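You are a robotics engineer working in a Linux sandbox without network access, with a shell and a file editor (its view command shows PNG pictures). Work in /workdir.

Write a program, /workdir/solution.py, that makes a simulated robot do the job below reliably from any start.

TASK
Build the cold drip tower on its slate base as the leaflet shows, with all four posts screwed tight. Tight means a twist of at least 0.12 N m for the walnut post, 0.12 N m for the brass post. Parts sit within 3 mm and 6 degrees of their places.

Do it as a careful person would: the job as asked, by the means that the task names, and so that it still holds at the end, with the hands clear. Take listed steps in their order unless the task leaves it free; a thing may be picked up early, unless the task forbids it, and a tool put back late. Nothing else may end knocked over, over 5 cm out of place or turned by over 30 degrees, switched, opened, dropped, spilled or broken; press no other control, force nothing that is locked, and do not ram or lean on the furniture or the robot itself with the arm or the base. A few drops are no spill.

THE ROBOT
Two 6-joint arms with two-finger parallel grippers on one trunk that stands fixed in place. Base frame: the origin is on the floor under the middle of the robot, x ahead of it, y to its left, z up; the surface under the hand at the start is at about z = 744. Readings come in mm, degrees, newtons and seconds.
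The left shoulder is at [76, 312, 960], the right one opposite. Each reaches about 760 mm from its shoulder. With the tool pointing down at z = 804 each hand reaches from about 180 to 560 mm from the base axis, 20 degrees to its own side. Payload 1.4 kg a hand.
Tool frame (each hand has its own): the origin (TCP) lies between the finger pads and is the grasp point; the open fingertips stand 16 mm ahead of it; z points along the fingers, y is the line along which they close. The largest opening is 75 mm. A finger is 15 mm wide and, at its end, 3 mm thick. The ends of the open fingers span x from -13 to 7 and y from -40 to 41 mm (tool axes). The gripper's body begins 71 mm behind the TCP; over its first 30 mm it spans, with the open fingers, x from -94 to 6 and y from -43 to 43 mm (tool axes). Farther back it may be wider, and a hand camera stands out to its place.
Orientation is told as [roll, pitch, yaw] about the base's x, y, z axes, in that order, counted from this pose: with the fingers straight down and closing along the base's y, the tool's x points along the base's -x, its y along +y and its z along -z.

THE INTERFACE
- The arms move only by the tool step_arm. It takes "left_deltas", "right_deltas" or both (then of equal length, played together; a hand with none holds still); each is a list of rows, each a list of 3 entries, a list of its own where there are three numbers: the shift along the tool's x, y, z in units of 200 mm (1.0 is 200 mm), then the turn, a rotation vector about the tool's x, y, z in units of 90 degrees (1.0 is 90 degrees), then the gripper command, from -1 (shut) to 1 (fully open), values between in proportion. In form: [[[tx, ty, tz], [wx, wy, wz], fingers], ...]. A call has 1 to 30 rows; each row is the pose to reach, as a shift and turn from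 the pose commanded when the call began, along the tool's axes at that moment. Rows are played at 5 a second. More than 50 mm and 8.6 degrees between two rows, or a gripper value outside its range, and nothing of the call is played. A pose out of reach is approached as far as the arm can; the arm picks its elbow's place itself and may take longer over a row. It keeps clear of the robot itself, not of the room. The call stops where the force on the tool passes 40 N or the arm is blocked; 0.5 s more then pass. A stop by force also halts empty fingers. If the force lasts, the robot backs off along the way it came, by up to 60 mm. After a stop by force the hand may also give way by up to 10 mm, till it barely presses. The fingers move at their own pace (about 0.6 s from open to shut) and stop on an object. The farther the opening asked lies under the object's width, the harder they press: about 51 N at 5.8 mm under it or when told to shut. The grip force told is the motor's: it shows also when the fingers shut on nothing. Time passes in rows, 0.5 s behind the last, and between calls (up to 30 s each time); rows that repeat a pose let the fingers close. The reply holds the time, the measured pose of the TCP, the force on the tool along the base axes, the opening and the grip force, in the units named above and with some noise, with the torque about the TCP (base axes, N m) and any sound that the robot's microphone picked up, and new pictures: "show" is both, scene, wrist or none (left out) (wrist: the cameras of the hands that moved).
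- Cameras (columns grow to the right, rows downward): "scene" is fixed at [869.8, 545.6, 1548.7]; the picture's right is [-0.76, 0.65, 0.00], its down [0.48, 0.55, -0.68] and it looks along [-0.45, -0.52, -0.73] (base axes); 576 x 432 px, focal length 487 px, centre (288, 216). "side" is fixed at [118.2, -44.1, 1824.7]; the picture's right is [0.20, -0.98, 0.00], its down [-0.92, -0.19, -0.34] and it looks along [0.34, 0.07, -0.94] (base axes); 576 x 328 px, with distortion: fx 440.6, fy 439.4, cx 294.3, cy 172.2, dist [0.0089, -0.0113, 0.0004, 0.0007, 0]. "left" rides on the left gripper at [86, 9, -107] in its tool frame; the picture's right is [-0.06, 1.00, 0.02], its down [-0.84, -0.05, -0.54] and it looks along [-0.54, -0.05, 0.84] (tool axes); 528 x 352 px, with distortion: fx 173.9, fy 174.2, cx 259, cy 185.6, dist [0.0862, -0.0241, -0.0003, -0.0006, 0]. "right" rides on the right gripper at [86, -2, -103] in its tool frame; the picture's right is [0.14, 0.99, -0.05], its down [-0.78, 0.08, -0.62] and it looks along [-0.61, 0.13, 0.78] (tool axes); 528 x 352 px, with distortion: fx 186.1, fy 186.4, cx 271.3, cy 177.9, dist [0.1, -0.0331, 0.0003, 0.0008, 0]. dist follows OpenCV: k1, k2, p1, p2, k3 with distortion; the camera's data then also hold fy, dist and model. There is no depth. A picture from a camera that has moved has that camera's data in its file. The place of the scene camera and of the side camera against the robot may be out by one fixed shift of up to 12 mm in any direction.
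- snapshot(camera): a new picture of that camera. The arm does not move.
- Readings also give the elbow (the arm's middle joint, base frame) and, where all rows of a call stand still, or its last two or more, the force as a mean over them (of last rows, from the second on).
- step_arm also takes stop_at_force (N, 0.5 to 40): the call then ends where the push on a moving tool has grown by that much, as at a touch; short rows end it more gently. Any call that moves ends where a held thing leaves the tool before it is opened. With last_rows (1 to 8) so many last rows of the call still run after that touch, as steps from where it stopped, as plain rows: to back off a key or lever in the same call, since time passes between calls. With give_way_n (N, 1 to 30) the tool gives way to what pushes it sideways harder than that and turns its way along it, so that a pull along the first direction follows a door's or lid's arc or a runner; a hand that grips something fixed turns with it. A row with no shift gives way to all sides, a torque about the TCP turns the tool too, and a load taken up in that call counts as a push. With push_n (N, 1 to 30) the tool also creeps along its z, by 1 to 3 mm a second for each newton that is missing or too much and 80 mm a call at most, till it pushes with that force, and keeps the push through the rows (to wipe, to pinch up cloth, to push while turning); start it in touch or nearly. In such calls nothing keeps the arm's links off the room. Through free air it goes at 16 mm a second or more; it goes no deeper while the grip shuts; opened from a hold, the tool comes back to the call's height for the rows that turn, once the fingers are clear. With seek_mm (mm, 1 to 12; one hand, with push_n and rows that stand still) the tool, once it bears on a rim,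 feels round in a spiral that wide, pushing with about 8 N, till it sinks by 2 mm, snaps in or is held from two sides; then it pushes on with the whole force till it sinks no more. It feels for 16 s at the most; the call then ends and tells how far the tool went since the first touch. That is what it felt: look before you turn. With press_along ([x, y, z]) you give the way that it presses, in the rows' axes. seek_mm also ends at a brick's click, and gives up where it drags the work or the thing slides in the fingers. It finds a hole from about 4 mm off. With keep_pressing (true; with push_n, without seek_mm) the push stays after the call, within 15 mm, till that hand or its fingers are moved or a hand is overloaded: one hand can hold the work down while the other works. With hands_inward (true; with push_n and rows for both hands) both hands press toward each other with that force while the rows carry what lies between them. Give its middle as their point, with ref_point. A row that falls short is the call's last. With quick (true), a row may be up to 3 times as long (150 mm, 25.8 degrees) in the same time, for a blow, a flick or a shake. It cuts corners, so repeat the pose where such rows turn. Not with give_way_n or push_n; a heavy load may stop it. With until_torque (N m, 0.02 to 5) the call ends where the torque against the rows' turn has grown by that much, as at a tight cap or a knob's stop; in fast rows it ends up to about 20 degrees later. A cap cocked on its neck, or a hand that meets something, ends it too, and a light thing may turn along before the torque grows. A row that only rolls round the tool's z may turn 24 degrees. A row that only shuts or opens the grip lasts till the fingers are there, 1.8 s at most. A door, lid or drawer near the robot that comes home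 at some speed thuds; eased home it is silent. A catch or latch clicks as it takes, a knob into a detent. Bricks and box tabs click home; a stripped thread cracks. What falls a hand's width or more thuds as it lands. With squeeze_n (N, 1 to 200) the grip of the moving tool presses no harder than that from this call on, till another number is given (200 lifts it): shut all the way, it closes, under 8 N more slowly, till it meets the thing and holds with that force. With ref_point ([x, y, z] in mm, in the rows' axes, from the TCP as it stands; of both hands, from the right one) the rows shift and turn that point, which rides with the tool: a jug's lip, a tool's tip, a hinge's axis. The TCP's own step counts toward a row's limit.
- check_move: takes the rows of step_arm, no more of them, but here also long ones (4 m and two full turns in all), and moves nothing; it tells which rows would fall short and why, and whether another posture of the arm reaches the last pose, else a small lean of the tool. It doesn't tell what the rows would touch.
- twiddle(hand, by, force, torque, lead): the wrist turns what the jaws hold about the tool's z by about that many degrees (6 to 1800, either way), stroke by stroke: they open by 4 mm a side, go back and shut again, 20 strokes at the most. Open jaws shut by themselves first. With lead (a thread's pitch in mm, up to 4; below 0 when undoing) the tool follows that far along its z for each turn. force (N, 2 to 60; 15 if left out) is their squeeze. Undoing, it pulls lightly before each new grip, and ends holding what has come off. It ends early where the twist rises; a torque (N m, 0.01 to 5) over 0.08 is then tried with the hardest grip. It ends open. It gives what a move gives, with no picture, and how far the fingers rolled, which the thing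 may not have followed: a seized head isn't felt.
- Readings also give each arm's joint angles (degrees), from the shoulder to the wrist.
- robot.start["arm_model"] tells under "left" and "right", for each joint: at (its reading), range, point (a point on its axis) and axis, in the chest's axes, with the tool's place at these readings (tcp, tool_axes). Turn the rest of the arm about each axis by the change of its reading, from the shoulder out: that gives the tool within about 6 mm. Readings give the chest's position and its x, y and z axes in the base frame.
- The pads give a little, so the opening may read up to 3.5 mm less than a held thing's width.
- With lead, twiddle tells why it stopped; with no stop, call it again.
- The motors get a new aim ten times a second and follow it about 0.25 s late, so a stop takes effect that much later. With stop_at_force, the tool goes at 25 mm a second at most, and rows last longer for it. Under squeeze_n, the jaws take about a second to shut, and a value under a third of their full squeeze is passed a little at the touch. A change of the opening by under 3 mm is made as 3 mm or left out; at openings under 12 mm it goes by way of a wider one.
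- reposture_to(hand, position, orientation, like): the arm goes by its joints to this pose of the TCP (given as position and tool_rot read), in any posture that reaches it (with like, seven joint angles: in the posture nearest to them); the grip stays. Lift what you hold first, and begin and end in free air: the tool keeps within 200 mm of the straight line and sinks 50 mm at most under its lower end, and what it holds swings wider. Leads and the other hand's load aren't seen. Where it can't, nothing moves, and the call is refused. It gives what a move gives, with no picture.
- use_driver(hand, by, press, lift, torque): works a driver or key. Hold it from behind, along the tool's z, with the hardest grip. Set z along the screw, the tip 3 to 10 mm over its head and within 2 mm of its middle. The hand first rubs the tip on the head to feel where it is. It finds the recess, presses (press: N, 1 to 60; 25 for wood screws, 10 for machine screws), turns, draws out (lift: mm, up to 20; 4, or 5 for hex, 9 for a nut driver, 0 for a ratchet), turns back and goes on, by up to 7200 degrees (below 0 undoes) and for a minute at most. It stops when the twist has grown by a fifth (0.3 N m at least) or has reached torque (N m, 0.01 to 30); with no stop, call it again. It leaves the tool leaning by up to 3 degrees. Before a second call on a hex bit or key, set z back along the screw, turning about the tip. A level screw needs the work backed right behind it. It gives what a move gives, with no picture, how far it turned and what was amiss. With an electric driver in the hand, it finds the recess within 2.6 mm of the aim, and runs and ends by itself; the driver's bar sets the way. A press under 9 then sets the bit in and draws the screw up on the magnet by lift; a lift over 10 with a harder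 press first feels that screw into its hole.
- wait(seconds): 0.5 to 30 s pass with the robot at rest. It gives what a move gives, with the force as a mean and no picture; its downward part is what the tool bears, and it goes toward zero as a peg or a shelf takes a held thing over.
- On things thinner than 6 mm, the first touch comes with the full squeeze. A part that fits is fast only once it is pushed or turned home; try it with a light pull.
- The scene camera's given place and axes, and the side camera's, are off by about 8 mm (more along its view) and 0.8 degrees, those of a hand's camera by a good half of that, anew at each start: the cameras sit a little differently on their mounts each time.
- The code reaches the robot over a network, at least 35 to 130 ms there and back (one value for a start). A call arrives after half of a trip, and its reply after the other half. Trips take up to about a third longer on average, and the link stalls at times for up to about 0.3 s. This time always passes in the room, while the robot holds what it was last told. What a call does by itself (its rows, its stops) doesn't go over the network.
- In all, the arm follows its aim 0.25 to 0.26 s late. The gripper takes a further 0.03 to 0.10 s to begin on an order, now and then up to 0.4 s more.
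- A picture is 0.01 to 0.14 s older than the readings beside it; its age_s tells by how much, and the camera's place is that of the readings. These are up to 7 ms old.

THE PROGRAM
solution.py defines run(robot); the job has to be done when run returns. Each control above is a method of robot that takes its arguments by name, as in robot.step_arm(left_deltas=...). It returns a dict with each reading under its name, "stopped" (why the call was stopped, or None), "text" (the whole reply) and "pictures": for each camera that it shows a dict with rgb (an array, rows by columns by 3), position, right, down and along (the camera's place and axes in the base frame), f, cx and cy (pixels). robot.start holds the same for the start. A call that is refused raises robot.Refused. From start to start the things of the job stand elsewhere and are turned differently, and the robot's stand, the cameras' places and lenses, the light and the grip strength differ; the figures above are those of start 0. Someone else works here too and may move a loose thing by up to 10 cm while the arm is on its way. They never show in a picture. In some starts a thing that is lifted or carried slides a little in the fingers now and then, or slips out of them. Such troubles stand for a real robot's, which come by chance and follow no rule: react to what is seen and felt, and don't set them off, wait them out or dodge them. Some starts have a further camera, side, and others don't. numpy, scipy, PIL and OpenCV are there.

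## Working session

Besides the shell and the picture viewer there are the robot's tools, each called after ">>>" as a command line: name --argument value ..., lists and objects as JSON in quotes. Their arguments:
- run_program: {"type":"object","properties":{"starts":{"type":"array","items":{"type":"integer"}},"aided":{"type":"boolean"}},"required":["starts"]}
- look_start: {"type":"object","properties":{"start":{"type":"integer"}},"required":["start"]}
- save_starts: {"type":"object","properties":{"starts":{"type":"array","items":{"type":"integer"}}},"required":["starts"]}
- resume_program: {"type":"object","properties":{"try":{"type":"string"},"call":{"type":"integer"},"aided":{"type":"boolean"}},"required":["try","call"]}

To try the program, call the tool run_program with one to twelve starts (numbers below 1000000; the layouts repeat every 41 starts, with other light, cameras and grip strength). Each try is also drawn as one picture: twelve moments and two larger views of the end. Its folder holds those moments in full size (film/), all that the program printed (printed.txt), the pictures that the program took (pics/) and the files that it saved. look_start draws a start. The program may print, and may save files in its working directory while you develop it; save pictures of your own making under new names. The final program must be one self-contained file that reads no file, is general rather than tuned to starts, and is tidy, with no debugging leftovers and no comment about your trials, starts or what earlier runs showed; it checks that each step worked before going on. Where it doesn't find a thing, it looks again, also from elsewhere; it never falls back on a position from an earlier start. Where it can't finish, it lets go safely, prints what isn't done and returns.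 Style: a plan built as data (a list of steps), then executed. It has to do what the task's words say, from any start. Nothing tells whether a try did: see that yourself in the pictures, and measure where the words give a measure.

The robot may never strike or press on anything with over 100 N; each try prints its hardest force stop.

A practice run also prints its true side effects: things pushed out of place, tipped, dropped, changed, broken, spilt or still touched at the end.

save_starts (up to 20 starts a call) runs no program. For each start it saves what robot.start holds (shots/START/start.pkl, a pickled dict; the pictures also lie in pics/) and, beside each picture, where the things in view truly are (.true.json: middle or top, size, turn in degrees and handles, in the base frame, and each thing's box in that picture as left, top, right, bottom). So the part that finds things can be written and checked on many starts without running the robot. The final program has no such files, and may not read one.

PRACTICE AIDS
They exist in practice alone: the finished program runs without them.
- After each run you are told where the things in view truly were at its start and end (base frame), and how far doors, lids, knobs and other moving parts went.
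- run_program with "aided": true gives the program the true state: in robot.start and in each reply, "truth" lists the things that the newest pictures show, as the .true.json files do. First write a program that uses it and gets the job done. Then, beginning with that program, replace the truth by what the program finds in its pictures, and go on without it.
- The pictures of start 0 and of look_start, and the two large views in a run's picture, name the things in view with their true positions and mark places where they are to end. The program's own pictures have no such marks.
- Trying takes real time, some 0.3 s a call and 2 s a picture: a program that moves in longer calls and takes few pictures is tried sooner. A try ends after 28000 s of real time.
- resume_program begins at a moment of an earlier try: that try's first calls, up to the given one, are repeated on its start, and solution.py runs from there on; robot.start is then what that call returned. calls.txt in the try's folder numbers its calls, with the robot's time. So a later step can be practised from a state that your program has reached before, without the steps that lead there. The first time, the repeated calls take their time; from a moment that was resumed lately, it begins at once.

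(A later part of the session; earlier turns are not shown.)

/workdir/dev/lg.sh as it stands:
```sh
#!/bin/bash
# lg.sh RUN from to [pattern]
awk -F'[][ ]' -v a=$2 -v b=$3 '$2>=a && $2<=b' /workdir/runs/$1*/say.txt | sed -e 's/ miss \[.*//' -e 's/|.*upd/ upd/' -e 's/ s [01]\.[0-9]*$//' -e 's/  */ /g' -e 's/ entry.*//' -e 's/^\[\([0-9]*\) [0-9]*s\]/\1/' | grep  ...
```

>>> run_program --starts '[287,289,299,304,306,309,317,318,322,324]' --aided true

```text
start 287: the program ran to its end; ended at 2938 s after 2143 calls; force stops 0; side effects: none; picture: runs/027_start287/film.png
truly, at the start (base frame, mm): slate tower base middle [502.0, -83.0, 760.0], turned -179.0 degrees; cork coaster middle [331.0, -250.0, 759.0], turned -11.0 degrees; glass server middle [572.0, -256.0, 792.0], turned 155.0 degrees; long deck middle [316.0, -18.0, 763.0], turned 77.0 degrees; short deck middle [439.0, 142.0, 761.0], turned -103.0 degrees; black seat ring middle [318.0, 261.0, 763.0], turned -67.0 degrees; brass finial middle [589.0, 330.0, 754.0], turned 95.0 degrees; black seat ring middle [475.0, 298.0, 763.0], turned 105.0 degrees; brass finial middle [464.0, 250.0, 768.0], turned -123.0 degrees; amber grounds glass middle [424.0, -256.0, 790.0], turned 109.0 degrees; white filter middle [339.0, -333.0, 776.0], turned -89.0 degrees; drip spreader middle [465.0, -327.0, 763.0], turned -97.0 degrees; blue water glass middle [540.0, -332.0, 797.0], turned 148.0 degrees; drip nozzle middle [579.0, -416.0, 796.0], turned -89.0 degrees; walnut cover middle [438.0, -460.0, 768.0], turned -60.0 degrees; walnut post middle [538.0, 152.0, 811.0], turned 96.0 degrees
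truly, at the end (base frame, mm): slate tower base middle [501.0, -81.0, 760.0], turned -179.0 degrees; cork coaster middle [501.0, -82.0, 770.0], turned 20.0 degrees; glass server middle [501.0, -82.0, 812.0], turned 157.0 degrees; long deck middle [501.0, -81.0, 879.0], turned 0.0 degrees; short deck middle [501.0, -82.0, 992.0], turned -180.0 degrees; black seat ring middle [501.0, -82.0, 880.0], turned -59.0 degrees; brass finial middle [554.0, -81.0, 1012.0], turned 48.0 degrees; black seat ring middle [501.0, -81.0, 998.0], turned 5.0 degrees; brass finial middle [448.0, -82.0, 1012.0], turned -80.0 degrees; amber grounds glass middle [500.0, -82.0, 908.0], turned 103.0 degrees; white filter middle [500.0, -82.0, 914.0], turned -38.0 degrees; drip spreader middle [501.0, -82.0, 945.0], turned -68.0 degrees; blue water glass middle [502.0, -80.0, 1034.0], turned -175.0 degrees; drip nozzle middle [502.0, -80.0, 1025.0], turned -50.0 degrees; walnut cover middle [501.0, -80.0, 1084.0], turned -11.0 degrees; walnut post middle [577.0, -81.0, 822.0], turned 32.0 degrees

start 289: the program ran to its end; ended at 2768 s after 1960 calls; force stops 0; side effects: none; picture: runs/027_start289/film.png
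truly, at the start (base frame, mm): slate tower base middle [391.0, -4.0, 760.0], turned -78.0 degrees; cork coaster middle [215.0, -215.0, 759.0], turned -39.0 degrees; glass server middle [305.0, -218.0, 789.0], turned 122.0 degrees; long deck middle [233.0, 120.0, 765.0], turned 46.0 degrees; short deck middle [360.0, 175.0, 760.0], turned 97.0 degrees; black seat ring middle [248.0, 237.0, 762.0], turned -145.0 degrees; brass finial middle [339.0, 275.0, 767.0], turned -162.0 degrees; black seat ring middle [363.0, 338.0, 762.0], turned -100.0 degrees; brass finial middle [411.0, 358.0, 767.0], turned -120.0 degrees; amber grounds glass middle [383.0, -232.0, 787.0], turned -89.0 degrees; white filter middle [202.0, -305.0, 774.0], turned -153.0 degrees; drip spreader middle [297.0, -319.0, 762.0], turned -7.0 degrees; blue water glass middle [403.0, -297.0, 793.0], turned -97.0 degrees; drip nozzle middle [333.0, -418.0, 792.0], turned -94.0 degrees; walnut cover middle [238.0, -393.0, 767.0], turned 61.0 degrees; walnut post middle [463.0, 226.0, 807.0], turned 57.0 degrees
truly, at the end (base frame, mm): slate tower base middle [391.0, -4.0, 760.0], turned -78.0 degrees; cork coaster middle [392.0, -4.0, 768.0], turned 22.0 degrees; glass server middle [390.0, -3.0, 807.0], turned 133.0 degrees; long deck middle [391.0, -4.0, 869.0], turned -78.0 degrees; short deck middle [391.0, -5.0, 973.0], turned 102.0 degrees; black seat ring middle [391.0, -5.0, 869.0], turned -174.0 degrees; brass finial middle [381.0, 43.0, 991.0], turned -148.0 degrees; black seat ring middle [390.0, -5.0, 979.0], turned -144.0 degrees; brass finial middle [401.0, -52.0, 991.0], turned -139.0 degrees; amber grounds glass middle [390.0, -5.0, 896.0], turned -81.0 degrees; white filter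 middle [390.0, -5.0, 901.0], turned -168.0 degrees; drip spreader middle [390.0, -5.0, 929.0], turned 27.0 degrees; blue water glass middle [390.0, -5.0, 1012.0], turned -56.0 degrees; drip nozzle middle [389.0, -5.0, 1003.0], turned -9.0 degrees; walnut cover middle [390.0, -6.0, 1057.0], turned -165.0 degrees; walnut post middle [377.0, 65.0, 817.0], turned -24.0 degrees

start 299: the program ran to its end; ended at 2679 s after 1895 calls; force stops 0; side effects: none; picture: runs/027_start299/film.png
truly, at the start (base frame, mm): slate tower base middle [394.0, -76.0, 751.0], turned -15.0 degrees; cork coaster middle [312.0, -226.0, 750.0], turned -25.0 degrees; glass server middle [524.0, -227.0, 781.0], turned -155.0 degrees; long deck middle [330.0, 144.0, 757.0], turned -97.0 degrees; short deck middle [442.0, 128.0, 752.0], turned -50.0 degrees; black seat ring middle [336.0, 377.0, 744.0], turned -115.0 degrees; brass finial middle [396.0, 276.0, 759.0], turned -119.0 degrees; black seat ring middle [469.0, 315.0, 754.0], turned 82.0 degrees; brass finial middle [419.0, 245.0, 759.0], turned 91.0 degrees; amber grounds glass middle [390.0, -240.0, 779.0], turned 138.0 degrees; white filter middle [289.0, -321.0, 766.0], turned 37.0 degrees; drip spreader middle [396.0, -309.0, 753.0], turned -106.0 degrees; blue water glass middle [475.0, -336.0, 786.0], turned 101.0 degrees; drip nozzle middle [406.0, -407.0, 785.0], turned 150.0 degrees; walnut cover middle [274.0, -394.0, 759.0], turned 172.0 degrees; walnut post middle [507.0, 244.0, 800.0], turned 174.0 degrees
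truly, at the end (base frame, mm): slate tower base middle [393.0, -75.0, 751.0], turned -16.0 degrees; cork coaster middle [394.0, -75.0, 760.0], turned 19.0 degrees; glass server middle [393.0, -75.0, 800.0], turned 176.0 degrees; long deck middle [394.0, -75.0, 865.0], turned 164.0 degrees; short deck middle [393.0, -75.0, 972.0], turned -16.0 degrees; black seat ring middle [392.0, -76.0, 978.0], turned -134.0 degrees; brass finial middle [345.0, -62.0, 991.0], turned 165.0 degrees; black seat ring middle [393.0, -76.0, 865.0], turned 15.0 degrees; brass finial middle [442.0, -89.0, 991.0], turned 161.0 degrees; amber grounds glass middle [392.0, -76.0, 892.0], turned 120.0 degrees; white filter middle [392.0, -76.0, 898.0], turned 129.0 degrees; drip spreader middle [392.0, -78.0, 927.0], turned -90.0 degrees; blue water glass middle [392.0, -76.0, 1013.0], turned 144.0 degrees; walnut cover middle [391.0, -76.0, 1060.0], turned -64.0 degrees; walnut post middle [463.0, -95.0, 810.0], turned -179.0 degrees; brass post middle [345.0, -62.0, 928.0], turned -92.0 degrees

start 304: the program ran to its end; ended at 191 s after 155 calls; force stops 0; side effects: tower mat is still touched; picture: runs/027_start304/film.png
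truly, at the start (base frame, mm): slate tower base middle [436.0, 47.0, 746.0], turned 175.0 degrees; cork coaster middle [287.0, -133.0, 745.0], turned -36.0 degrees; glass server middle [439.0, -248.0, 776.0], turned 74.0 degrees; long deck middle [272.0, 270.0, 752.0], turned 158.0 degrees; short deck middle [232.0, 83.0, 736.0], turned -172.0 degrees; black seat ring middle [207.0, 414.0, 749.0], turned 73.0 degrees; brass finial middle [430.0, 445.0, 743.0], turned -178.0 degrees; black seat ring middle [320.0, 442.0, 744.0], turned 36.0 degrees; brass finial middle [435.0, 377.0, 754.0], turned 112.0 degrees; amber grounds glass middle [361.0, -127.0, 774.0], turned 23.0 degrees; white filter middle [288.0, -244.0, 761.0], turned 21.0 degrees; drip spreader middle [374.0, -215.0, 748.0], turned -13.0 degrees; blue water glass middle [477.0, -139.0, 781.0], turned 106.0 degrees; drip nozzle middle [580.0, -297.0, 742.0], turned -73.0 degrees; walnut cover middle [350.0, -385.0, 751.0], turned -47.0 degrees; walnut post middle [405.0, 209.0, 795.0], turned 4.0 degrees
truly, at the end (base frame, mm): slate tower base middle [436.0, 47.0, 746.0], turned 175.0 degrees; cork coaster middle [433.0, 48.0, 760.0], turned 72.0 degrees; glass server middle [439.0, -248.0, 776.0], turned 74.0 degrees; long deck middle [272.0, 270.0, 752.0], turned 158.0 degrees; short deck middle [232.0, 83.0, 736.0], turned -172.0 degrees; black seat ring middle [207.0, 414.0, 749.0], turned 73.0 degrees; brass finial middle [430.0, 445.0, 743.0], turned -178.0 degrees; black seat ring middle [320.0, 442.0, 744.0], turned 36.0 degrees; brass finial middle [435.0, 377.0, 754.0], turned 112.0 degrees; amber grounds glass middle [361.0, -127.0, 774.0], turned 23.0 degrees; white filter middle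 [288.0, -244.0, 761.0], turned 21.0 degrees; drip spreader middle [374.0, -215.0, 748.0], turned -13.0 degrees; blue water glass middle [477.0, -139.0, 781.0], turned 106.0 degrees; drip nozzle middle [580.0, -297.0, 742.0], turned -73.0 degrees; walnut cover middle [350.0, -385.0, 751.0], turned -47.0 degrees; walnut post middle [405.0, 209.0, 795.0], turned 4.0 degrees
STOPPED cork coaster no place was found to set the cork coaster down
While clearing the hands: no place was found to set the cork coaster down.
While clearing the hands: no place was found to set the cork coaster down.
While clearing the hands: no place was found to set the cork coaster down.

start 306: the program ran to its end; ended at 3108 s after 2181 calls; force stops 0; side effects: none; picture: runs/027_start306/film.png
truly, at the start (base frame, mm): slate tower base middle [472.0, 28.0, 755.0], turned -29.0 degrees; cork coaster middle [318.0, -144.0, 754.0], turned 176.0 degrees; glass server middle [524.0, -130.0, 785.0], turned -138.0 degrees; long deck middle [329.0, 260.0, 761.0], turned 85.0 degrees; short deck middle [426.0, 227.0, 756.0], turned 74.0 degrees; black seat ring middle [325.0, 436.0, 758.0], turned -1.0 degrees; brass finial middle [408.0, 323.0, 762.0], turned -152.0 degrees; black seat ring middle [386.0, 400.0, 758.0], turned -12.0 degrees; brass finial middle [481.0, 302.0, 762.0], turned -97.0 degrees; amber grounds glass middle [401.0, -141.0, 783.0], turned 166.0 degrees; white filter middle [318.0, -210.0, 770.0], turned 169.0 degrees; drip spreader middle [388.0, -235.0, 757.0], turned -103.0 degrees; blue water glass middle [456.0, -236.0, 790.0], turned -59.0 degrees; drip nozzle middle [514.0, -348.0, 789.0], turned -135.0 degrees; walnut cover middle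 [398.0, -361.0, 763.0], turned -21.0 degrees; walnut post middle [551.0, 320.0, 804.0], turned -78.0 degrees
truly, at the end (base frame, mm): slate tower base middle [472.0, 29.0, 755.0], turned -30.0 degrees; cork coaster middle [472.0, 29.0, 764.0], turned -175.0 degrees; glass server middle [472.0, 30.0, 805.0], turned -118.0 degrees; long deck middle [472.0, 29.0, 870.0], turned 151.0 degrees; short deck middle [472.0, 29.0, 978.0], turned -30.0 degrees; black seat ring middle [471.0, 29.0, 985.0], turned -89.0 degrees; brass finial middle [516.0, 3.0, 998.0], turned -168.0 degrees; black seat ring middle [473.0, 29.0, 870.0], turned -60.0 degrees; brass finial middle [427.0, 54.0, 998.0], turned -128.0 degrees; amber grounds glass middle [473.0, 28.0, 898.0], turned -176.0 degrees; white filter middle [473.0, 28.0, 903.0], turned -165.0 degrees; drip spreader middle [473.0, 28.0, 933.0], turned -98.0 degrees; blue water glass middle [470.0, 30.0, 1019.0], turned -28.0 degrees; drip nozzle middle [470.0, 30.0, 1010.0], turned -81.0 degrees; walnut cover middle [470.0, 30.0, 1067.0], turned -23.0 degrees; walnut post middle [408.0, 65.0, 815.0], turned -119.0 degrees

start 309: the program ran to its end; ended at 2806 s after 2042 calls; force stops 0; side effects: none; picture: runs/027_start309/film.png
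truly, at the start (base frame, mm): slate tower base middle [441.0, -36.0, 761.0], turned -10.0 degrees; cork coaster middle [247.0, -181.0, 760.0], turned 79.0 degrees; glass server middle [451.0, -182.0, 793.0], turned -124.0 degrees; long deck middle [297.0, 236.0, 768.0], turned 85.0 degrees; short deck middle [390.0, 229.0, 762.0], turned 85.0 degrees; black seat ring middle [301.0, 400.0, 764.0], turned -27.0 degrees; brass finial middle [401.0, 328.0, 769.0], turned 123.0 degrees; black seat ring middle [382.0, 412.0, 764.0], turned -44.0 degrees; brass finial middle [537.0, 253.0, 769.0], turned -124.0 degrees; amber grounds glass middle [361.0, -190.0, 791.0], turned -40.0 degrees; white filter middle [244.0, -270.0, 777.0], turned -87.0 degrees; drip spreader middle [312.0, -271.0, 763.0], turned 151.0 degrees; blue water glass middle [428.0, -305.0, 798.0], turned 111.0 degrees; drip nozzle middle [335.0, -321.0, 797.0], turned -168.0 degrees; walnut cover middle [222.0, -355.0, 769.0], turned -98.0 degrees; walnut post middle [484.0, 188.0, 813.0], turned 143.0 degrees
truly, at the end (base frame, mm): slate tower base middle [441.0, -35.0, 761.0], turned -10.0 degrees; cork coaster middle [441.0, -35.0, 771.0], turned 49.0 degrees; glass server middle [441.0, -36.0, 813.0], turned -114.0 degrees; long deck middle [441.0, -35.0, 882.0], turned -10.0 degrees; short deck middle [440.0, -35.0, 996.0], turned -10.0 degrees; black seat ring middle [440.0, -35.0, 1003.0], turned -29.0 degrees; brass finial middle [388.0, -26.0, 1017.0], turned 104.0 degrees; black seat ring middle [441.0, -35.0, 882.0], turned -86.0 degrees; brass finial middle [494.0, -44.0, 1017.0], turned -83.0 degrees; amber grounds glass middle [440.0, -35.0, 911.0], turned -74.0 degrees;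 white filter middle [441.0, -34.0, 917.0], turned -159.0 degrees; drip spreader middle [441.0, -35.0, 948.0], turned -145.0 degrees; blue water glass middle [439.0, -35.0, 1039.0], turned 142.0 degrees; drip nozzle middle [440.0, -35.0, 1030.0], turned 175.0 degrees; walnut cover middle [440.0, -35.0, 1090.0], turned -79.0 degrees; walnut post middle [365.0, -22.0, 824.0], turned -148.0 degrees

start 317: the program ran to its end; ended at 2494 s after 1748 calls; force stops 0; side effects: none; picture: runs/027_start317/film.png
truly, at the start (base frame, mm): slate tower base middle [349.0, 53.0, 756.0], turned -172.0 degrees; cork coaster middle [267.0, -142.0, 755.0], turned -89.0 degrees; glass server middle [440.0, -128.0, 787.0], turned -89.0 degrees; long deck middle [205.0, 273.0, 762.0], turned 92.0 degrees; short deck middle [310.0, 233.0, 757.0], turned 87.0 degrees; black seat ring middle [183.0, 403.0, 759.0], turned -149.0 degrees; brass finial middle [292.0, 369.0, 764.0], turned -175.0 degrees; black seat ring middle [306.0, 433.0, 759.0], turned -47.0 degrees; brass finial middle [294.0, 334.0, 764.0], turned -80.0 degrees; amber grounds glass middle [481.0, -199.0, 785.0], turned -56.0 degrees; white filter middle [342.0, -226.0, 772.0], turned 142.0 degrees; drip spreader middle [399.0, -190.0, 758.0], turned 5.0 degrees; blue water glass middle [361.0, -108.0, 792.0], turned -179.0 degrees; drip nozzle middle [418.0, -296.0, 791.0], turned -101.0 degrees; walnut cover middle [287.0, -303.0, 764.0], turned -5.0 degrees; walnut post middle [401.0, 187.0, 806.0], turned 52.0 degrees
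truly, at the end (base frame, mm): slate tower base middle [348.0, 54.0, 756.0], turned -173.0 degrees; cork coaster middle [349.0, 53.0, 765.0], turned -42.0 degrees; glass server middle [348.0, 54.0, 807.0], turned -71.0 degrees; long deck middle [348.0, 54.0, 873.0], turned -173.0 degrees; short deck middle [348.0, 54.0, 984.0], turned -173.0 degrees; black seat ring middle [348.0, 55.0, 990.0], turned -61.0 degrees; brass finial middle [400.0, 60.0, 1004.0], turned 162.0 degrees; black seat ring middle [349.0, 55.0, 874.0], turned -113.0 degrees; brass finial middle [297.0, 48.0, 1004.0], turned -162.0 degrees; amber grounds glass middle [349.0, 54.0, 902.0], turned -57.0 degrees; white filter middle [349.0, 54.0, 907.0], turned 145.0 degrees; drip spreader middle [349.0, 55.0, 938.0], turned -34.0 degrees; blue water glass middle [347.0, 55.0, 1026.0], turned 162.0 degrees; drip nozzle middle [347.0, 55.0, 1016.0], turned -44.0 degrees; walnut cover middle [347.0, 55.0, 1075.0], turned 112.0 degrees; walnut post middle [423.0, 63.0, 817.0], turned 31.0 degrees

start 318: the program ran to its end; ended at 2096 s after 1421 calls; force stops 0; side effects: none; picture: runs/027_start318/film.png
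truly, at the start (base frame, mm): slate tower base middle [481.0, 35.0, 747.0], turned -103.0 degrees; cork coaster middle [263.0, 397.0, 746.0], turned 107.0 degrees; glass server middle [346.0, 366.0, 776.0], turned -164.0 degrees; long deck middle [347.0, -182.0, 753.0], turned 3.0 degrees; short deck middle [350.0, -258.0, 748.0], turned 5.0 degrees; black seat ring middle [311.0, 443.0, 740.0], turned 51.0 degrees; brass finial middle [473.0, 456.0, 744.0], turned 167.0 degrees; black seat ring middle [517.0, -283.0, 750.0], turned 16.0 degrees; brass finial middle [528.0, 401.0, 741.0], turned -95.0 degrees; amber grounds glass middle [459.0, 318.0, 774.0], turned -127.0 degrees; white filter middle [314.0, 257.0, 762.0], turned -84.0 degrees; drip spreader middle [368.0, 293.0, 749.0], turned 74.0 degrees; blue water glass middle [469.0, 387.0, 781.0], turned 40.0 degrees; drip nozzle middle [460.0, 247.0, 780.0], turned -85.0 degrees; walnut cover middle [369.0, 184.0, 754.0], turned -149.0 degrees; walnut post middle [504.0, -370.0, 794.0], turned 46.0 degrees
truly, at the end (base frame, mm): slate tower base middle [481.0, 34.0, 747.0], turned -104.0 degrees; cork coaster middle [481.0, 34.0, 756.0], turned 87.0 degrees; glass server middle [478.0, 36.0, 795.0], turned 152.0 degrees; long deck middle [235.0, 21.0, 743.0], turned -40.0 degrees; short deck middle [350.0, -259.0, 748.0], turned 3.0 degrees; black seat ring middle [311.0, 443.0, 740.0], turned 51.0 degrees; brass finial middle [473.0, 456.0, 744.0], turned 167.0 degrees; black seat ring middle [517.0, -282.0, 750.0], turned 16.0 degrees; brass finial middle [528.0, 401.0, 741.0], turned -95.0 degrees; amber grounds glass middle [459.0, 318.0, 774.0], turned -127.0 degrees; white filter middle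 [314.0, 257.0, 762.0], turned -84.0 degrees; drip spreader middle [368.0, 293.0, 749.0], turned 74.0 degrees; blue water glass middle [469.0, 387.0, 781.0], turned 40.0 degrees; drip nozzle middle [460.0, 247.0, 780.0], turned -85.0 degrees; walnut cover middle [369.0, 184.0, 754.0], turned -149.0 degrees; walnut post middle [464.0, -35.0, 804.0], turned -153.0 degrees
STOPPED first brass post the long deck is not seen where it should be

start 322: the program ran to its end; ended at 2605 s after 1871 calls; force stops 0; side effects: none; picture: runs/027_start322/film.png
truly, at the start (base frame, mm): slate tower base middle [404.0, -15.0, 750.0], turned -1.0 degrees; cork coaster middle [276.0, 283.0, 749.0], turned 59.0 degrees; glass server middle [473.0, 282.0, 778.0], turned -110.0 degrees; long deck middle [247.0, 115.0, 746.0], turned -87.0 degrees; short deck middle [408.0, -383.0, 751.0], turned -69.0 degrees; black seat ring middle [372.0, -224.0, 753.0], turned -48.0 degrees; brass finial middle [327.0, -313.0, 757.0], turned 12.0 degrees; black seat ring middle [376.0, 339.0, 749.0], turned -12.0 degrees; brass finial middle [485.0, -284.0, 757.0], turned -45.0 degrees; amber grounds glass middle [494.0, 207.0, 776.0], turned -80.0 degrees; white filter middle [300.0, 204.0, 764.0], turned 21.0 degrees; drip spreader middle [418.0, 185.0, 752.0], turned -149.0 degrees; blue water glass middle [397.0, 279.0, 783.0], turned 26.0 degrees; drip nozzle middle [578.0, -391.0, 772.0], turned 125.0 degrees; walnut cover middle [388.0, 110.0, 757.0], turned 135.0 degrees; walnut post middle [523.0, -238.0, 795.0], turned -37.0 degrees
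truly, at the end (base frame, mm): slate tower base middle [402.0, -15.0, 750.0], turned -4.0 degrees; cork coaster middle [402.0, -15.0, 759.0], turned -4.0 degrees; glass server middle [401.0, -15.0, 796.0], turned -154.0 degrees; long deck middle [402.0, -15.0, 855.0], turned -4.0 degrees; short deck middle [402.0, -15.0, 955.0], turned -4.0 degrees; black seat ring middle [401.0, -15.0, 856.0], turned -124.0 degrees; brass finial middle [448.0, -18.0, 973.0], turned -162.0 degrees; black seat ring middle [401.0, -15.0, 961.0], turned -137.0 degrees; brass finial middle [355.0, -12.0, 973.0], turned -28.0 degrees; amber grounds glass middle [401.0, -15.0, 881.0], turned -51.0 degrees; white filter middle [401.0, -15.0, 886.0], turned 79.0 degrees; drip spreader middle [400.0, -15.0, 913.0], turned -148.0 degrees; blue water glass middle [400.0, -15.0, 993.0], turned -19.0 degrees; drip nozzle middle [400.0, -15.0, 984.0], turned 166.0 degrees; walnut cover middle [400.0, -15.0, 1037.0], turned 154.0 degrees; walnut post middle [470.0, -19.0, 805.0], turned -72.0 degrees

start 324: the program ran to its end; ended at 2850 s after 1976 calls; force stops 0; side effects: none; picture: runs/027_start324/film.png
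truly, at the start (base frame, mm): slate tower base middle [449.0, -154.0, 749.0], turned -4.0 degrees; cork coaster middle [334.0, -295.0, 748.0], turned -92.0 degrees; glass server middle [540.0, -349.0, 780.0], turned -63.0 degrees; long deck middle [326.0, 99.0, 756.0], turned 67.0 degrees; short deck middle [448.0, 42.0, 750.0], turned 125.0 degrees; black seat ring middle [339.0, 258.0, 752.0], turned -80.0 degrees; brass finial middle [445.0, 171.0, 757.0], turned -36.0 degrees; black seat ring middle [478.0, 261.0, 752.0], turned -42.0 degrees; brass finial middle [485.0, 198.0, 757.0], turned 168.0 degrees; amber grounds glass middle [508.0, -424.0, 777.0], turned 8.0 degrees; white filter middle [344.0, -405.0, 765.0], turned -1.0 degrees; drip spreader middle [424.0, -412.0, 751.0], turned -15.0 degrees; blue water glass middle [439.0, -337.0, 785.0], turned -28.0 degrees; drip nozzle middle [501.0, -543.0, 784.0], turned -22.0 degrees; walnut cover middle [297.0, -489.0, 757.0], turned 38.0 degrees; walnut post middle [529.0, 76.0, 799.0], turned -77.0 degrees
truly, at the end (base frame, mm): slate tower base middle [450.0, -154.0, 749.0], turned -5.0 degrees; cork coaster middle [450.0, -154.0, 759.0], turned -107.0 degrees; glass server middle [448.0, -154.0, 799.0], turned -46.0 degrees; long deck middle [450.0, -154.0, 864.0], turned -5.0 degrees; short deck middle [450.0, -155.0, 973.0], turned -5.0 degrees; black seat ring middle [449.0, -154.0, 979.0], turned 175.0 degrees; brass finial middle [501.0, -159.0, 992.0], turned -133.0 degrees; black seat ring middle [449.0, -155.0, 864.0], turned -95.0 degrees; brass finial middle [399.0, -150.0, 992.0], turned 142.0 degrees; amber grounds glass middle [449.0, -156.0, 892.0], turned 24.0 degrees; white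 filter middle [449.0, -156.0, 898.0], turned 84.0 degrees; drip spreader middle [449.0, -155.0, 927.0], turned -19.0 degrees; blue water glass middle [448.0, -154.0, 1014.0], turned -7.0 degrees; walnut cover middle [448.0, -154.0, 1062.0], turned 44.0 degrees; walnut post middle [523.0, -161.0, 809.0], turned -40.0 degrees; brass post middle [501.0, -159.0, 928.0], turned 51.0 degrees
```

```bash
cd /workdir; for s in 287 289 299 304 306 309 317 318 322 324; do echo == $s; grep -E "FAIL|CRASH|STOP|END r|SEEK|SETD|ASIDE" runs/027_start$s/say.txt | cut -c1-200 | head -14; done
```

```text
== 287
[199 254s] FAILED the slate base is not seen where it should be in carry_out>screw>look>expect
[233 304s] SEEK ['slate base'] [493.22 -85.45 745.92] -> []
[1100 1459s] FAILED the brass post is not seen where it should be in carry_out>bring>put>look>expect
[1351 1788s] SEEK ['seat ring'] [310.6  259.11 764.48] -> [('seat_ring', array([468., 295., 755.]), 0)]
[1968 2693s] FAILED the brass post is not seen where it should be in carry_out>bring>put>arrive>expect
[1988 2721s] SEEK ['slate base'] [491.45 -85.98 745.88] -> []
[2046 2810s] FAILED the left arm was stopped: stopped in row 6 (left hand): the held thing left the tool; the commanded pose is now the measured one in carry_out>bring>lift>glide>follow>move
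[2070 2839s] SEEK ['brass finial'] [457.49 247.71 796.06] -> [('brass_finial', array([453., 249., 756.]), 0)]
[2143 2938s] END real 3358 cpu 249
== 289
[1960 2768s] END real 3337 cpu 296
== 299
[544 794s] SEEK ['glass server'] [ 514.14 -221.01  782.26] -> []
[617 876s] SEEK ['glass server'] None -> [('glass_server', array([ 466., -252.,  747.]), 0)]
[1895 2679s] END real 3153 cpu 270
== 304
[123 165s] FAILED a move of the left arm is out of reach in carry_out>bring>put>enter>settle>_shake>move>_rows
[127 169s] SETDOWN
[127 169s] FAILED no place was found to set the cork coaster down in carry_out>bring>put>set_down
[131 172s] SETDOWN
[131 172s] FAILED no place was found to set the cork coaster down in carry_out>recover>set_down
[135 175s] SETDOWN
[135 175s] FAILED no place was found to set the cork coaster down in carry_out>bring>put>set_down
[137 176s] SETDOWN
[137 176s] FAILED no place was found to set the cork coaster down in carry_out>recover>set_down
[139 178s] SETDOWN
[139 178s] FAILED no place was found to set the cork coaster down in carry_out>bring>put>set_down
[141 180s] SETDOWN
[141 180s] FAILED no place was found to set the cork coaster down in carry_out>recover>set_down
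[143 181s] SETDOWN
== 306
[385 498s] FAILED the right arm was stopped: stopped in row 27 (right hand): the arm was blocked; the commanded pose is now the measured one in carry_out>bring>choose>inspect>inspect>park>go>travel>mo
[1296 1764s] SEEK ['blue glass'] [ 386.53 -145.18  789.04] -> [('blue_glass', array([ 441., -242.,  754.]), 0)]
[1499 2070s] FAILED the short deck is not seen where it should be in carry_out>bring>take>expect
[1517 2100s] SEEK ['short deck'] [411.39 225.36 760.77] -> [('short_deck', array([314., 236., 754.]), 0)]
[1603 2225s] FAILED the seat ring is not seen where it should be in carry_out>bring>put>look>expect
[1895 2679s] FAILED the brass post is not seen where it should be in carry_out>bring>put>arrive>expect
[1919 2718s] SEEK ['slate base'] [456.02  23.87 743.53] -> []
[1976 2806s] FAILED the brass finial is not seen where it should be in carry_out>bring>put>enter>look>expect
[1978 2809s] SETDOWN
[2044 2913s] FAILED the brass post is not seen where it should be in carry_out>bring>put>arrive>expect
[2066 2948s] SEEK ['slate base'] [459.79  29.09 743.1 ] -> []
[2069 2953s] FAILED the brass post is not seen where it should be in carry_out>bring>put>arrive>expect
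[2087 2983s] SEEK ['slate base'] [459.25  28.57 743.04] -> []
[2181 3108s] END real 3872 cpu 311
== 309
[1577 2118s] SEEK ['brass finial'] [299.5  402.81 767.04] -> [('brass_finial', array([400., 331., 758.]), 0)]
[1967 2704s] FAILED the brass finial is not seen where it should be in carry_out>bring>take>expect
[1987 2732s] SEEK ['brass finial'] [401.07 331.05 771.53] -> [('brass_finial', array([456., 327., 758.]), 0)]
[2042 2806s] END real 3351 cpu 256
== 317
[1748 2494s] END real 2973 cpu 214
== 318
[192 263s] FAILED the slate base is not seen where it should be in carry_out>bring>put>enter>look>expect
[214 297s] SEEK ['slate base'] [477.98  35.35 732.71] -> []
[231 322s] FAILED the slate base is not seen where it should be in carry_out>bring>put>enter>look>expect
[251 357s] SEEK ['slate base'] [476.96  35.2  732.88] -> []
[795 1173s] FAILED the long deck is not seen where it should be in carry_out>bring>put>enter>look>expect
[817 1208s] SEEK ['slate base'] [477.31  31.89 732.46] -> []
[820 1213s] FAILED the long deck is not seen where it should be in carry_out>bring>put>arrive>expect
[838 1241s] SEEK ['slate base'] [477.85  31.9  732.4 ] -> []
[845 1253s] FAILED the long deck is not seen where it should be in carry_out>bring>put>look>expect
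[865 1286s] SEEK ['slate base'] [478.72  32.85 732.46] -> []
[868 1290s] FAILED the long deck is not seen where it should be in carry_out>bring>put>arrive>expect
[886 1320s] SEEK ['slate base'] [476.16  32.57 732.53] -> []
[889 1324s] FAILED the long deck is not seen where it should be in carry_out>bring>put>arrive>expect
[907 1352s] SEEK ['slate base'] [478.04  32.95 732.58] -> []
== 322
[579 830s] SEEK ['amber glass'] [463.97 280.13 776.56] -> [('amber_glass', array([473., 166., 748.]), 0)]
[725 1029s] SEEK ['brass post'] [ 508.25 -297.65  806.43] -> [('brass_post', array([ 530., -381.,  749.]), 0)]
[1345 1857s] FAILED the fingers did not get round the white filter in carry_out>bring>take
[1871 2605s] END real 3091 cpu 222
== 324
[107 138s] FAILED the slate base is not seen where it should be in carry_out>bring>put>arrive>expect
[127 170s] SEEK ['slate base'] [ 450.62 -149.11  737.91] -> []
[636 917s] FAILED the glass server does not sit in its place in carry_out>bring
[1976 2850s] END real 3448 cpu 285
```

```bash
cd /workdir && bash dev/lg.sh 027_start304 70 160 | grep -v "FAILED no place\|SETDOWN" | head -70
```

```text
72 follow r 16 [ 1.8 0.5 1.1 0. -0.4 0.2] tz 0.08
75 follow r 11 [-0. 0.4 -1.4 -0.1 -0. -0.1] tz -0.08
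78 follow r 5 [ 0.9 -1.8 4. 0.1 -0.6 -0.4] tz -0.09
81 follow r 13 [-1.3 1. -0.9 -0.1 0.2 -0.2] tz 0.05
82 scale 1.018 22
82 STEP cork coaster
82 plan cork_coaster [ 277. -131. 746.] lean 0 left tilt 6 grip 0 merit -20.2 
84 travel l 1 [ 277. -102. 849.] [-1.8 -2.9 1. -0.8 0.8 -0.7]
85 obs l cork_coaster=0.78 upd [-0.1 0.3 -0.4 -0.1 -0. -0.1]
85 plan cork_coaster [ 276. -130. 746.] lean 0 left tilt 6 grip 0 merit -20.2 
89 travel l 2 [ 284. -126. 821.] [ 2.1 0.4 0.5 -0.1 -0.4 0.4]
90 obs l cork_coaster=0.82 upd [-0.5 -1.1 -0.1 0. -0.1 0. ]
92 follow l 6 [ 1.2 1.1 1.9 -0.1 0.2 0.2] tz -0.1
94 settle l [ 0.6 1.9 -2.9 0.4 0.3 0.3]
95 obs l cork_coaster=0.67 upd [ 1.3 0.5 0. -0.1 0. -0.1]
97 follow l 4 [-0.5 2.1 -1.3 0.5 -0. 0.3] tz -0.05
99 settle l [ 0.7 0.4 0.9 -0.1 -0. 0. ]
101 grip l 0 {'squeeze_n': 20} -> 58.0 16.8
103 follow l 10 [-2.3 -2.6 -0.8 0.1 0. -0.3] tz 0.1
104 obs l cork_coaster=0.90 upd [-1.9 -0.2 -0. -0.4 5.8 0.1]
106 travel r 1 [ 546. -111. 889.] [-1.3 -1.8 0.6 -0.4 -0.3 -0.1]
107 obs r slate_base=0.72 upd [ 1.1 -0.5 0.5 0. 0. 0.4]
109 travel l 2 [421. 52. 795.] [-0. -1. 1.3 -0. -0.1 -0.2]
111 obs lr cork_coaster=0.74 slate_base=0.80 upd [ -0.6 -0.5 3.9 2.7 -17.4 2.6]
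113 settle l [-0.3 -1.2 1.4 -0.2 -0.3 -0.3]
115 obs lr cork_coaster=0.65 slate_base=0.77 upd [ 9.1 1. -6.5 0.2 0.1 -2.5]
117 settle l [-1.6 -1.4 -0.4 -0. 0. -0.1]
119 obs lr cork_coaster=0.82 slate_base=0.78 upd [ 3.6 1.5 -6. -1.7 -20.8 -0.8]
119 MISFIT cork_coaster held [-2.6 1.6 17.4] askew 21.0
120 SHORT left hand would fall short: row 2, 3, 4, 5, 6, 7, 8, 9, 10, 11, 12, 13, 14, 15, 16, 17, 18, 19, 20, 21 (row 2: joint 4 at its end (1 is at the shoulder); short 
121 SHORT left hand would fall short: row 2, 3, 4, 5, 6, 7, 8, 9, 10, 11, 12, 13, 14, 15, 16, 17, 18, 19, 20, 21 (row 2: joint 4 at its end (1 is at the shoulder); short 
122 SHORT left hand would fall short: row 2, 3, 4, 5, 6, 7, 8, 9, 10, 11, 12, 13, 14, 15, 16, 17, 18, 19, 20, 21 (row 2: joint 4 at its end (1 is at the shoulder); short 
123 SHORT left hand would fall short: row 2, 3, 4, 5, 6, 7, 8, 9, 10, 11, 12, 13, 14, 15, 16, 17, 18, 19, 20, 21 (row 2: joint 4 at its end (1 is at the shoulder); short 
123 FAILED a move of the left arm is out of reach in carry_out>bring>put>enter>settle>_shake>move>_rows
125 grip l 0 {} -> 58.0 16.1
127 follow l 1 [-0.9 0.4 -5.4 0.2 0.2 -0.1] tz 0.0
129 grip l 0 {} -> 58.0 16.3
131 follow l 1 [-0.1 0.9 -5.1 0.1 0. 0.1] tz 0.03
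133 grip l 0 {} -> 58.0 16.4
135 follow l 1 [ 0.9 -0.5 -1.4 -0. -0.3 -0.1] tz 0.03
137 grip l 0 {} -> 58.0 16.9
139 grip l 0 {} -> 58.0 17.0
141 grip l 0 {} -> 58.0 16.8
143 grip l 0 {} -> 58.0 16.3
145 grip l 0 {} -> 58.0 16.6
147 grip l 0 {} -> 58.0 16.6
149 grip l 0 {} -> 58.0 16.3
151 grip l 0 {} -> 58.0 16.3
153 grip l 0 {} -> 58.0 16.2
155 grip l 0 {} -> 58.0 16.3
155 STOPPED no place was found to set the cork coaster down
155 END real 387 cpu 66
```

```bash
cd /workdir && python3 - <<'E'
import cv2,numpy as np
d='runs/027_start304/'
ims=[cv2.resize(cv2.imread(d+f'o{n}.jpg'),None,fx=.5,fy=.5,interpolation=cv2.INTER_AREA) for n in ('0104l','0111l','0111r','0115r','0119l','0119r')]
cv2.imwrite('tmp/a.png',np.vstack([np.hstack(ims[i:i+2]) for i in (0,2,4)]))
E
cat dev/tq.py; python3 dev/tq.py 027_start304 coaster 90 130
```

```text
import pickle,sys,re
L=pickle.load(open(f'/workdir/runs/{sys.argv[1]}/calls.pkl','rb')); last=None
for n in range(int(sys.argv[3]),int(sys.argv[4])):
    nme,kw,o=L[n-1]; t=[(x['name'][:7],*map(int,x['centre']),x['tilt']) for x in o.get('truth') or [] if re.search(sys.argv[2],x['name'])]
    if t and t!=last: print(n,nme,t); last=t
90 snapshot [('cork co', 287, -133, 745, 0)]
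101 step_arm [('cork co', 288, -133, 745, 0)]
103 step_arm [('cork co', 289, -135, 788, 0)]
109 step_arm [('cork co', 434, 48, 776, 6)]
113 step_arm [('cork co', 435, 46, 778, 11)]
117 step_arm [('cork co', 440, 42, 763, 5)]
125 step_arm [('cork co', 436, 46, 758, 3)]
129 step_arm [('cork co', 435, 46, 758, 3)]
```

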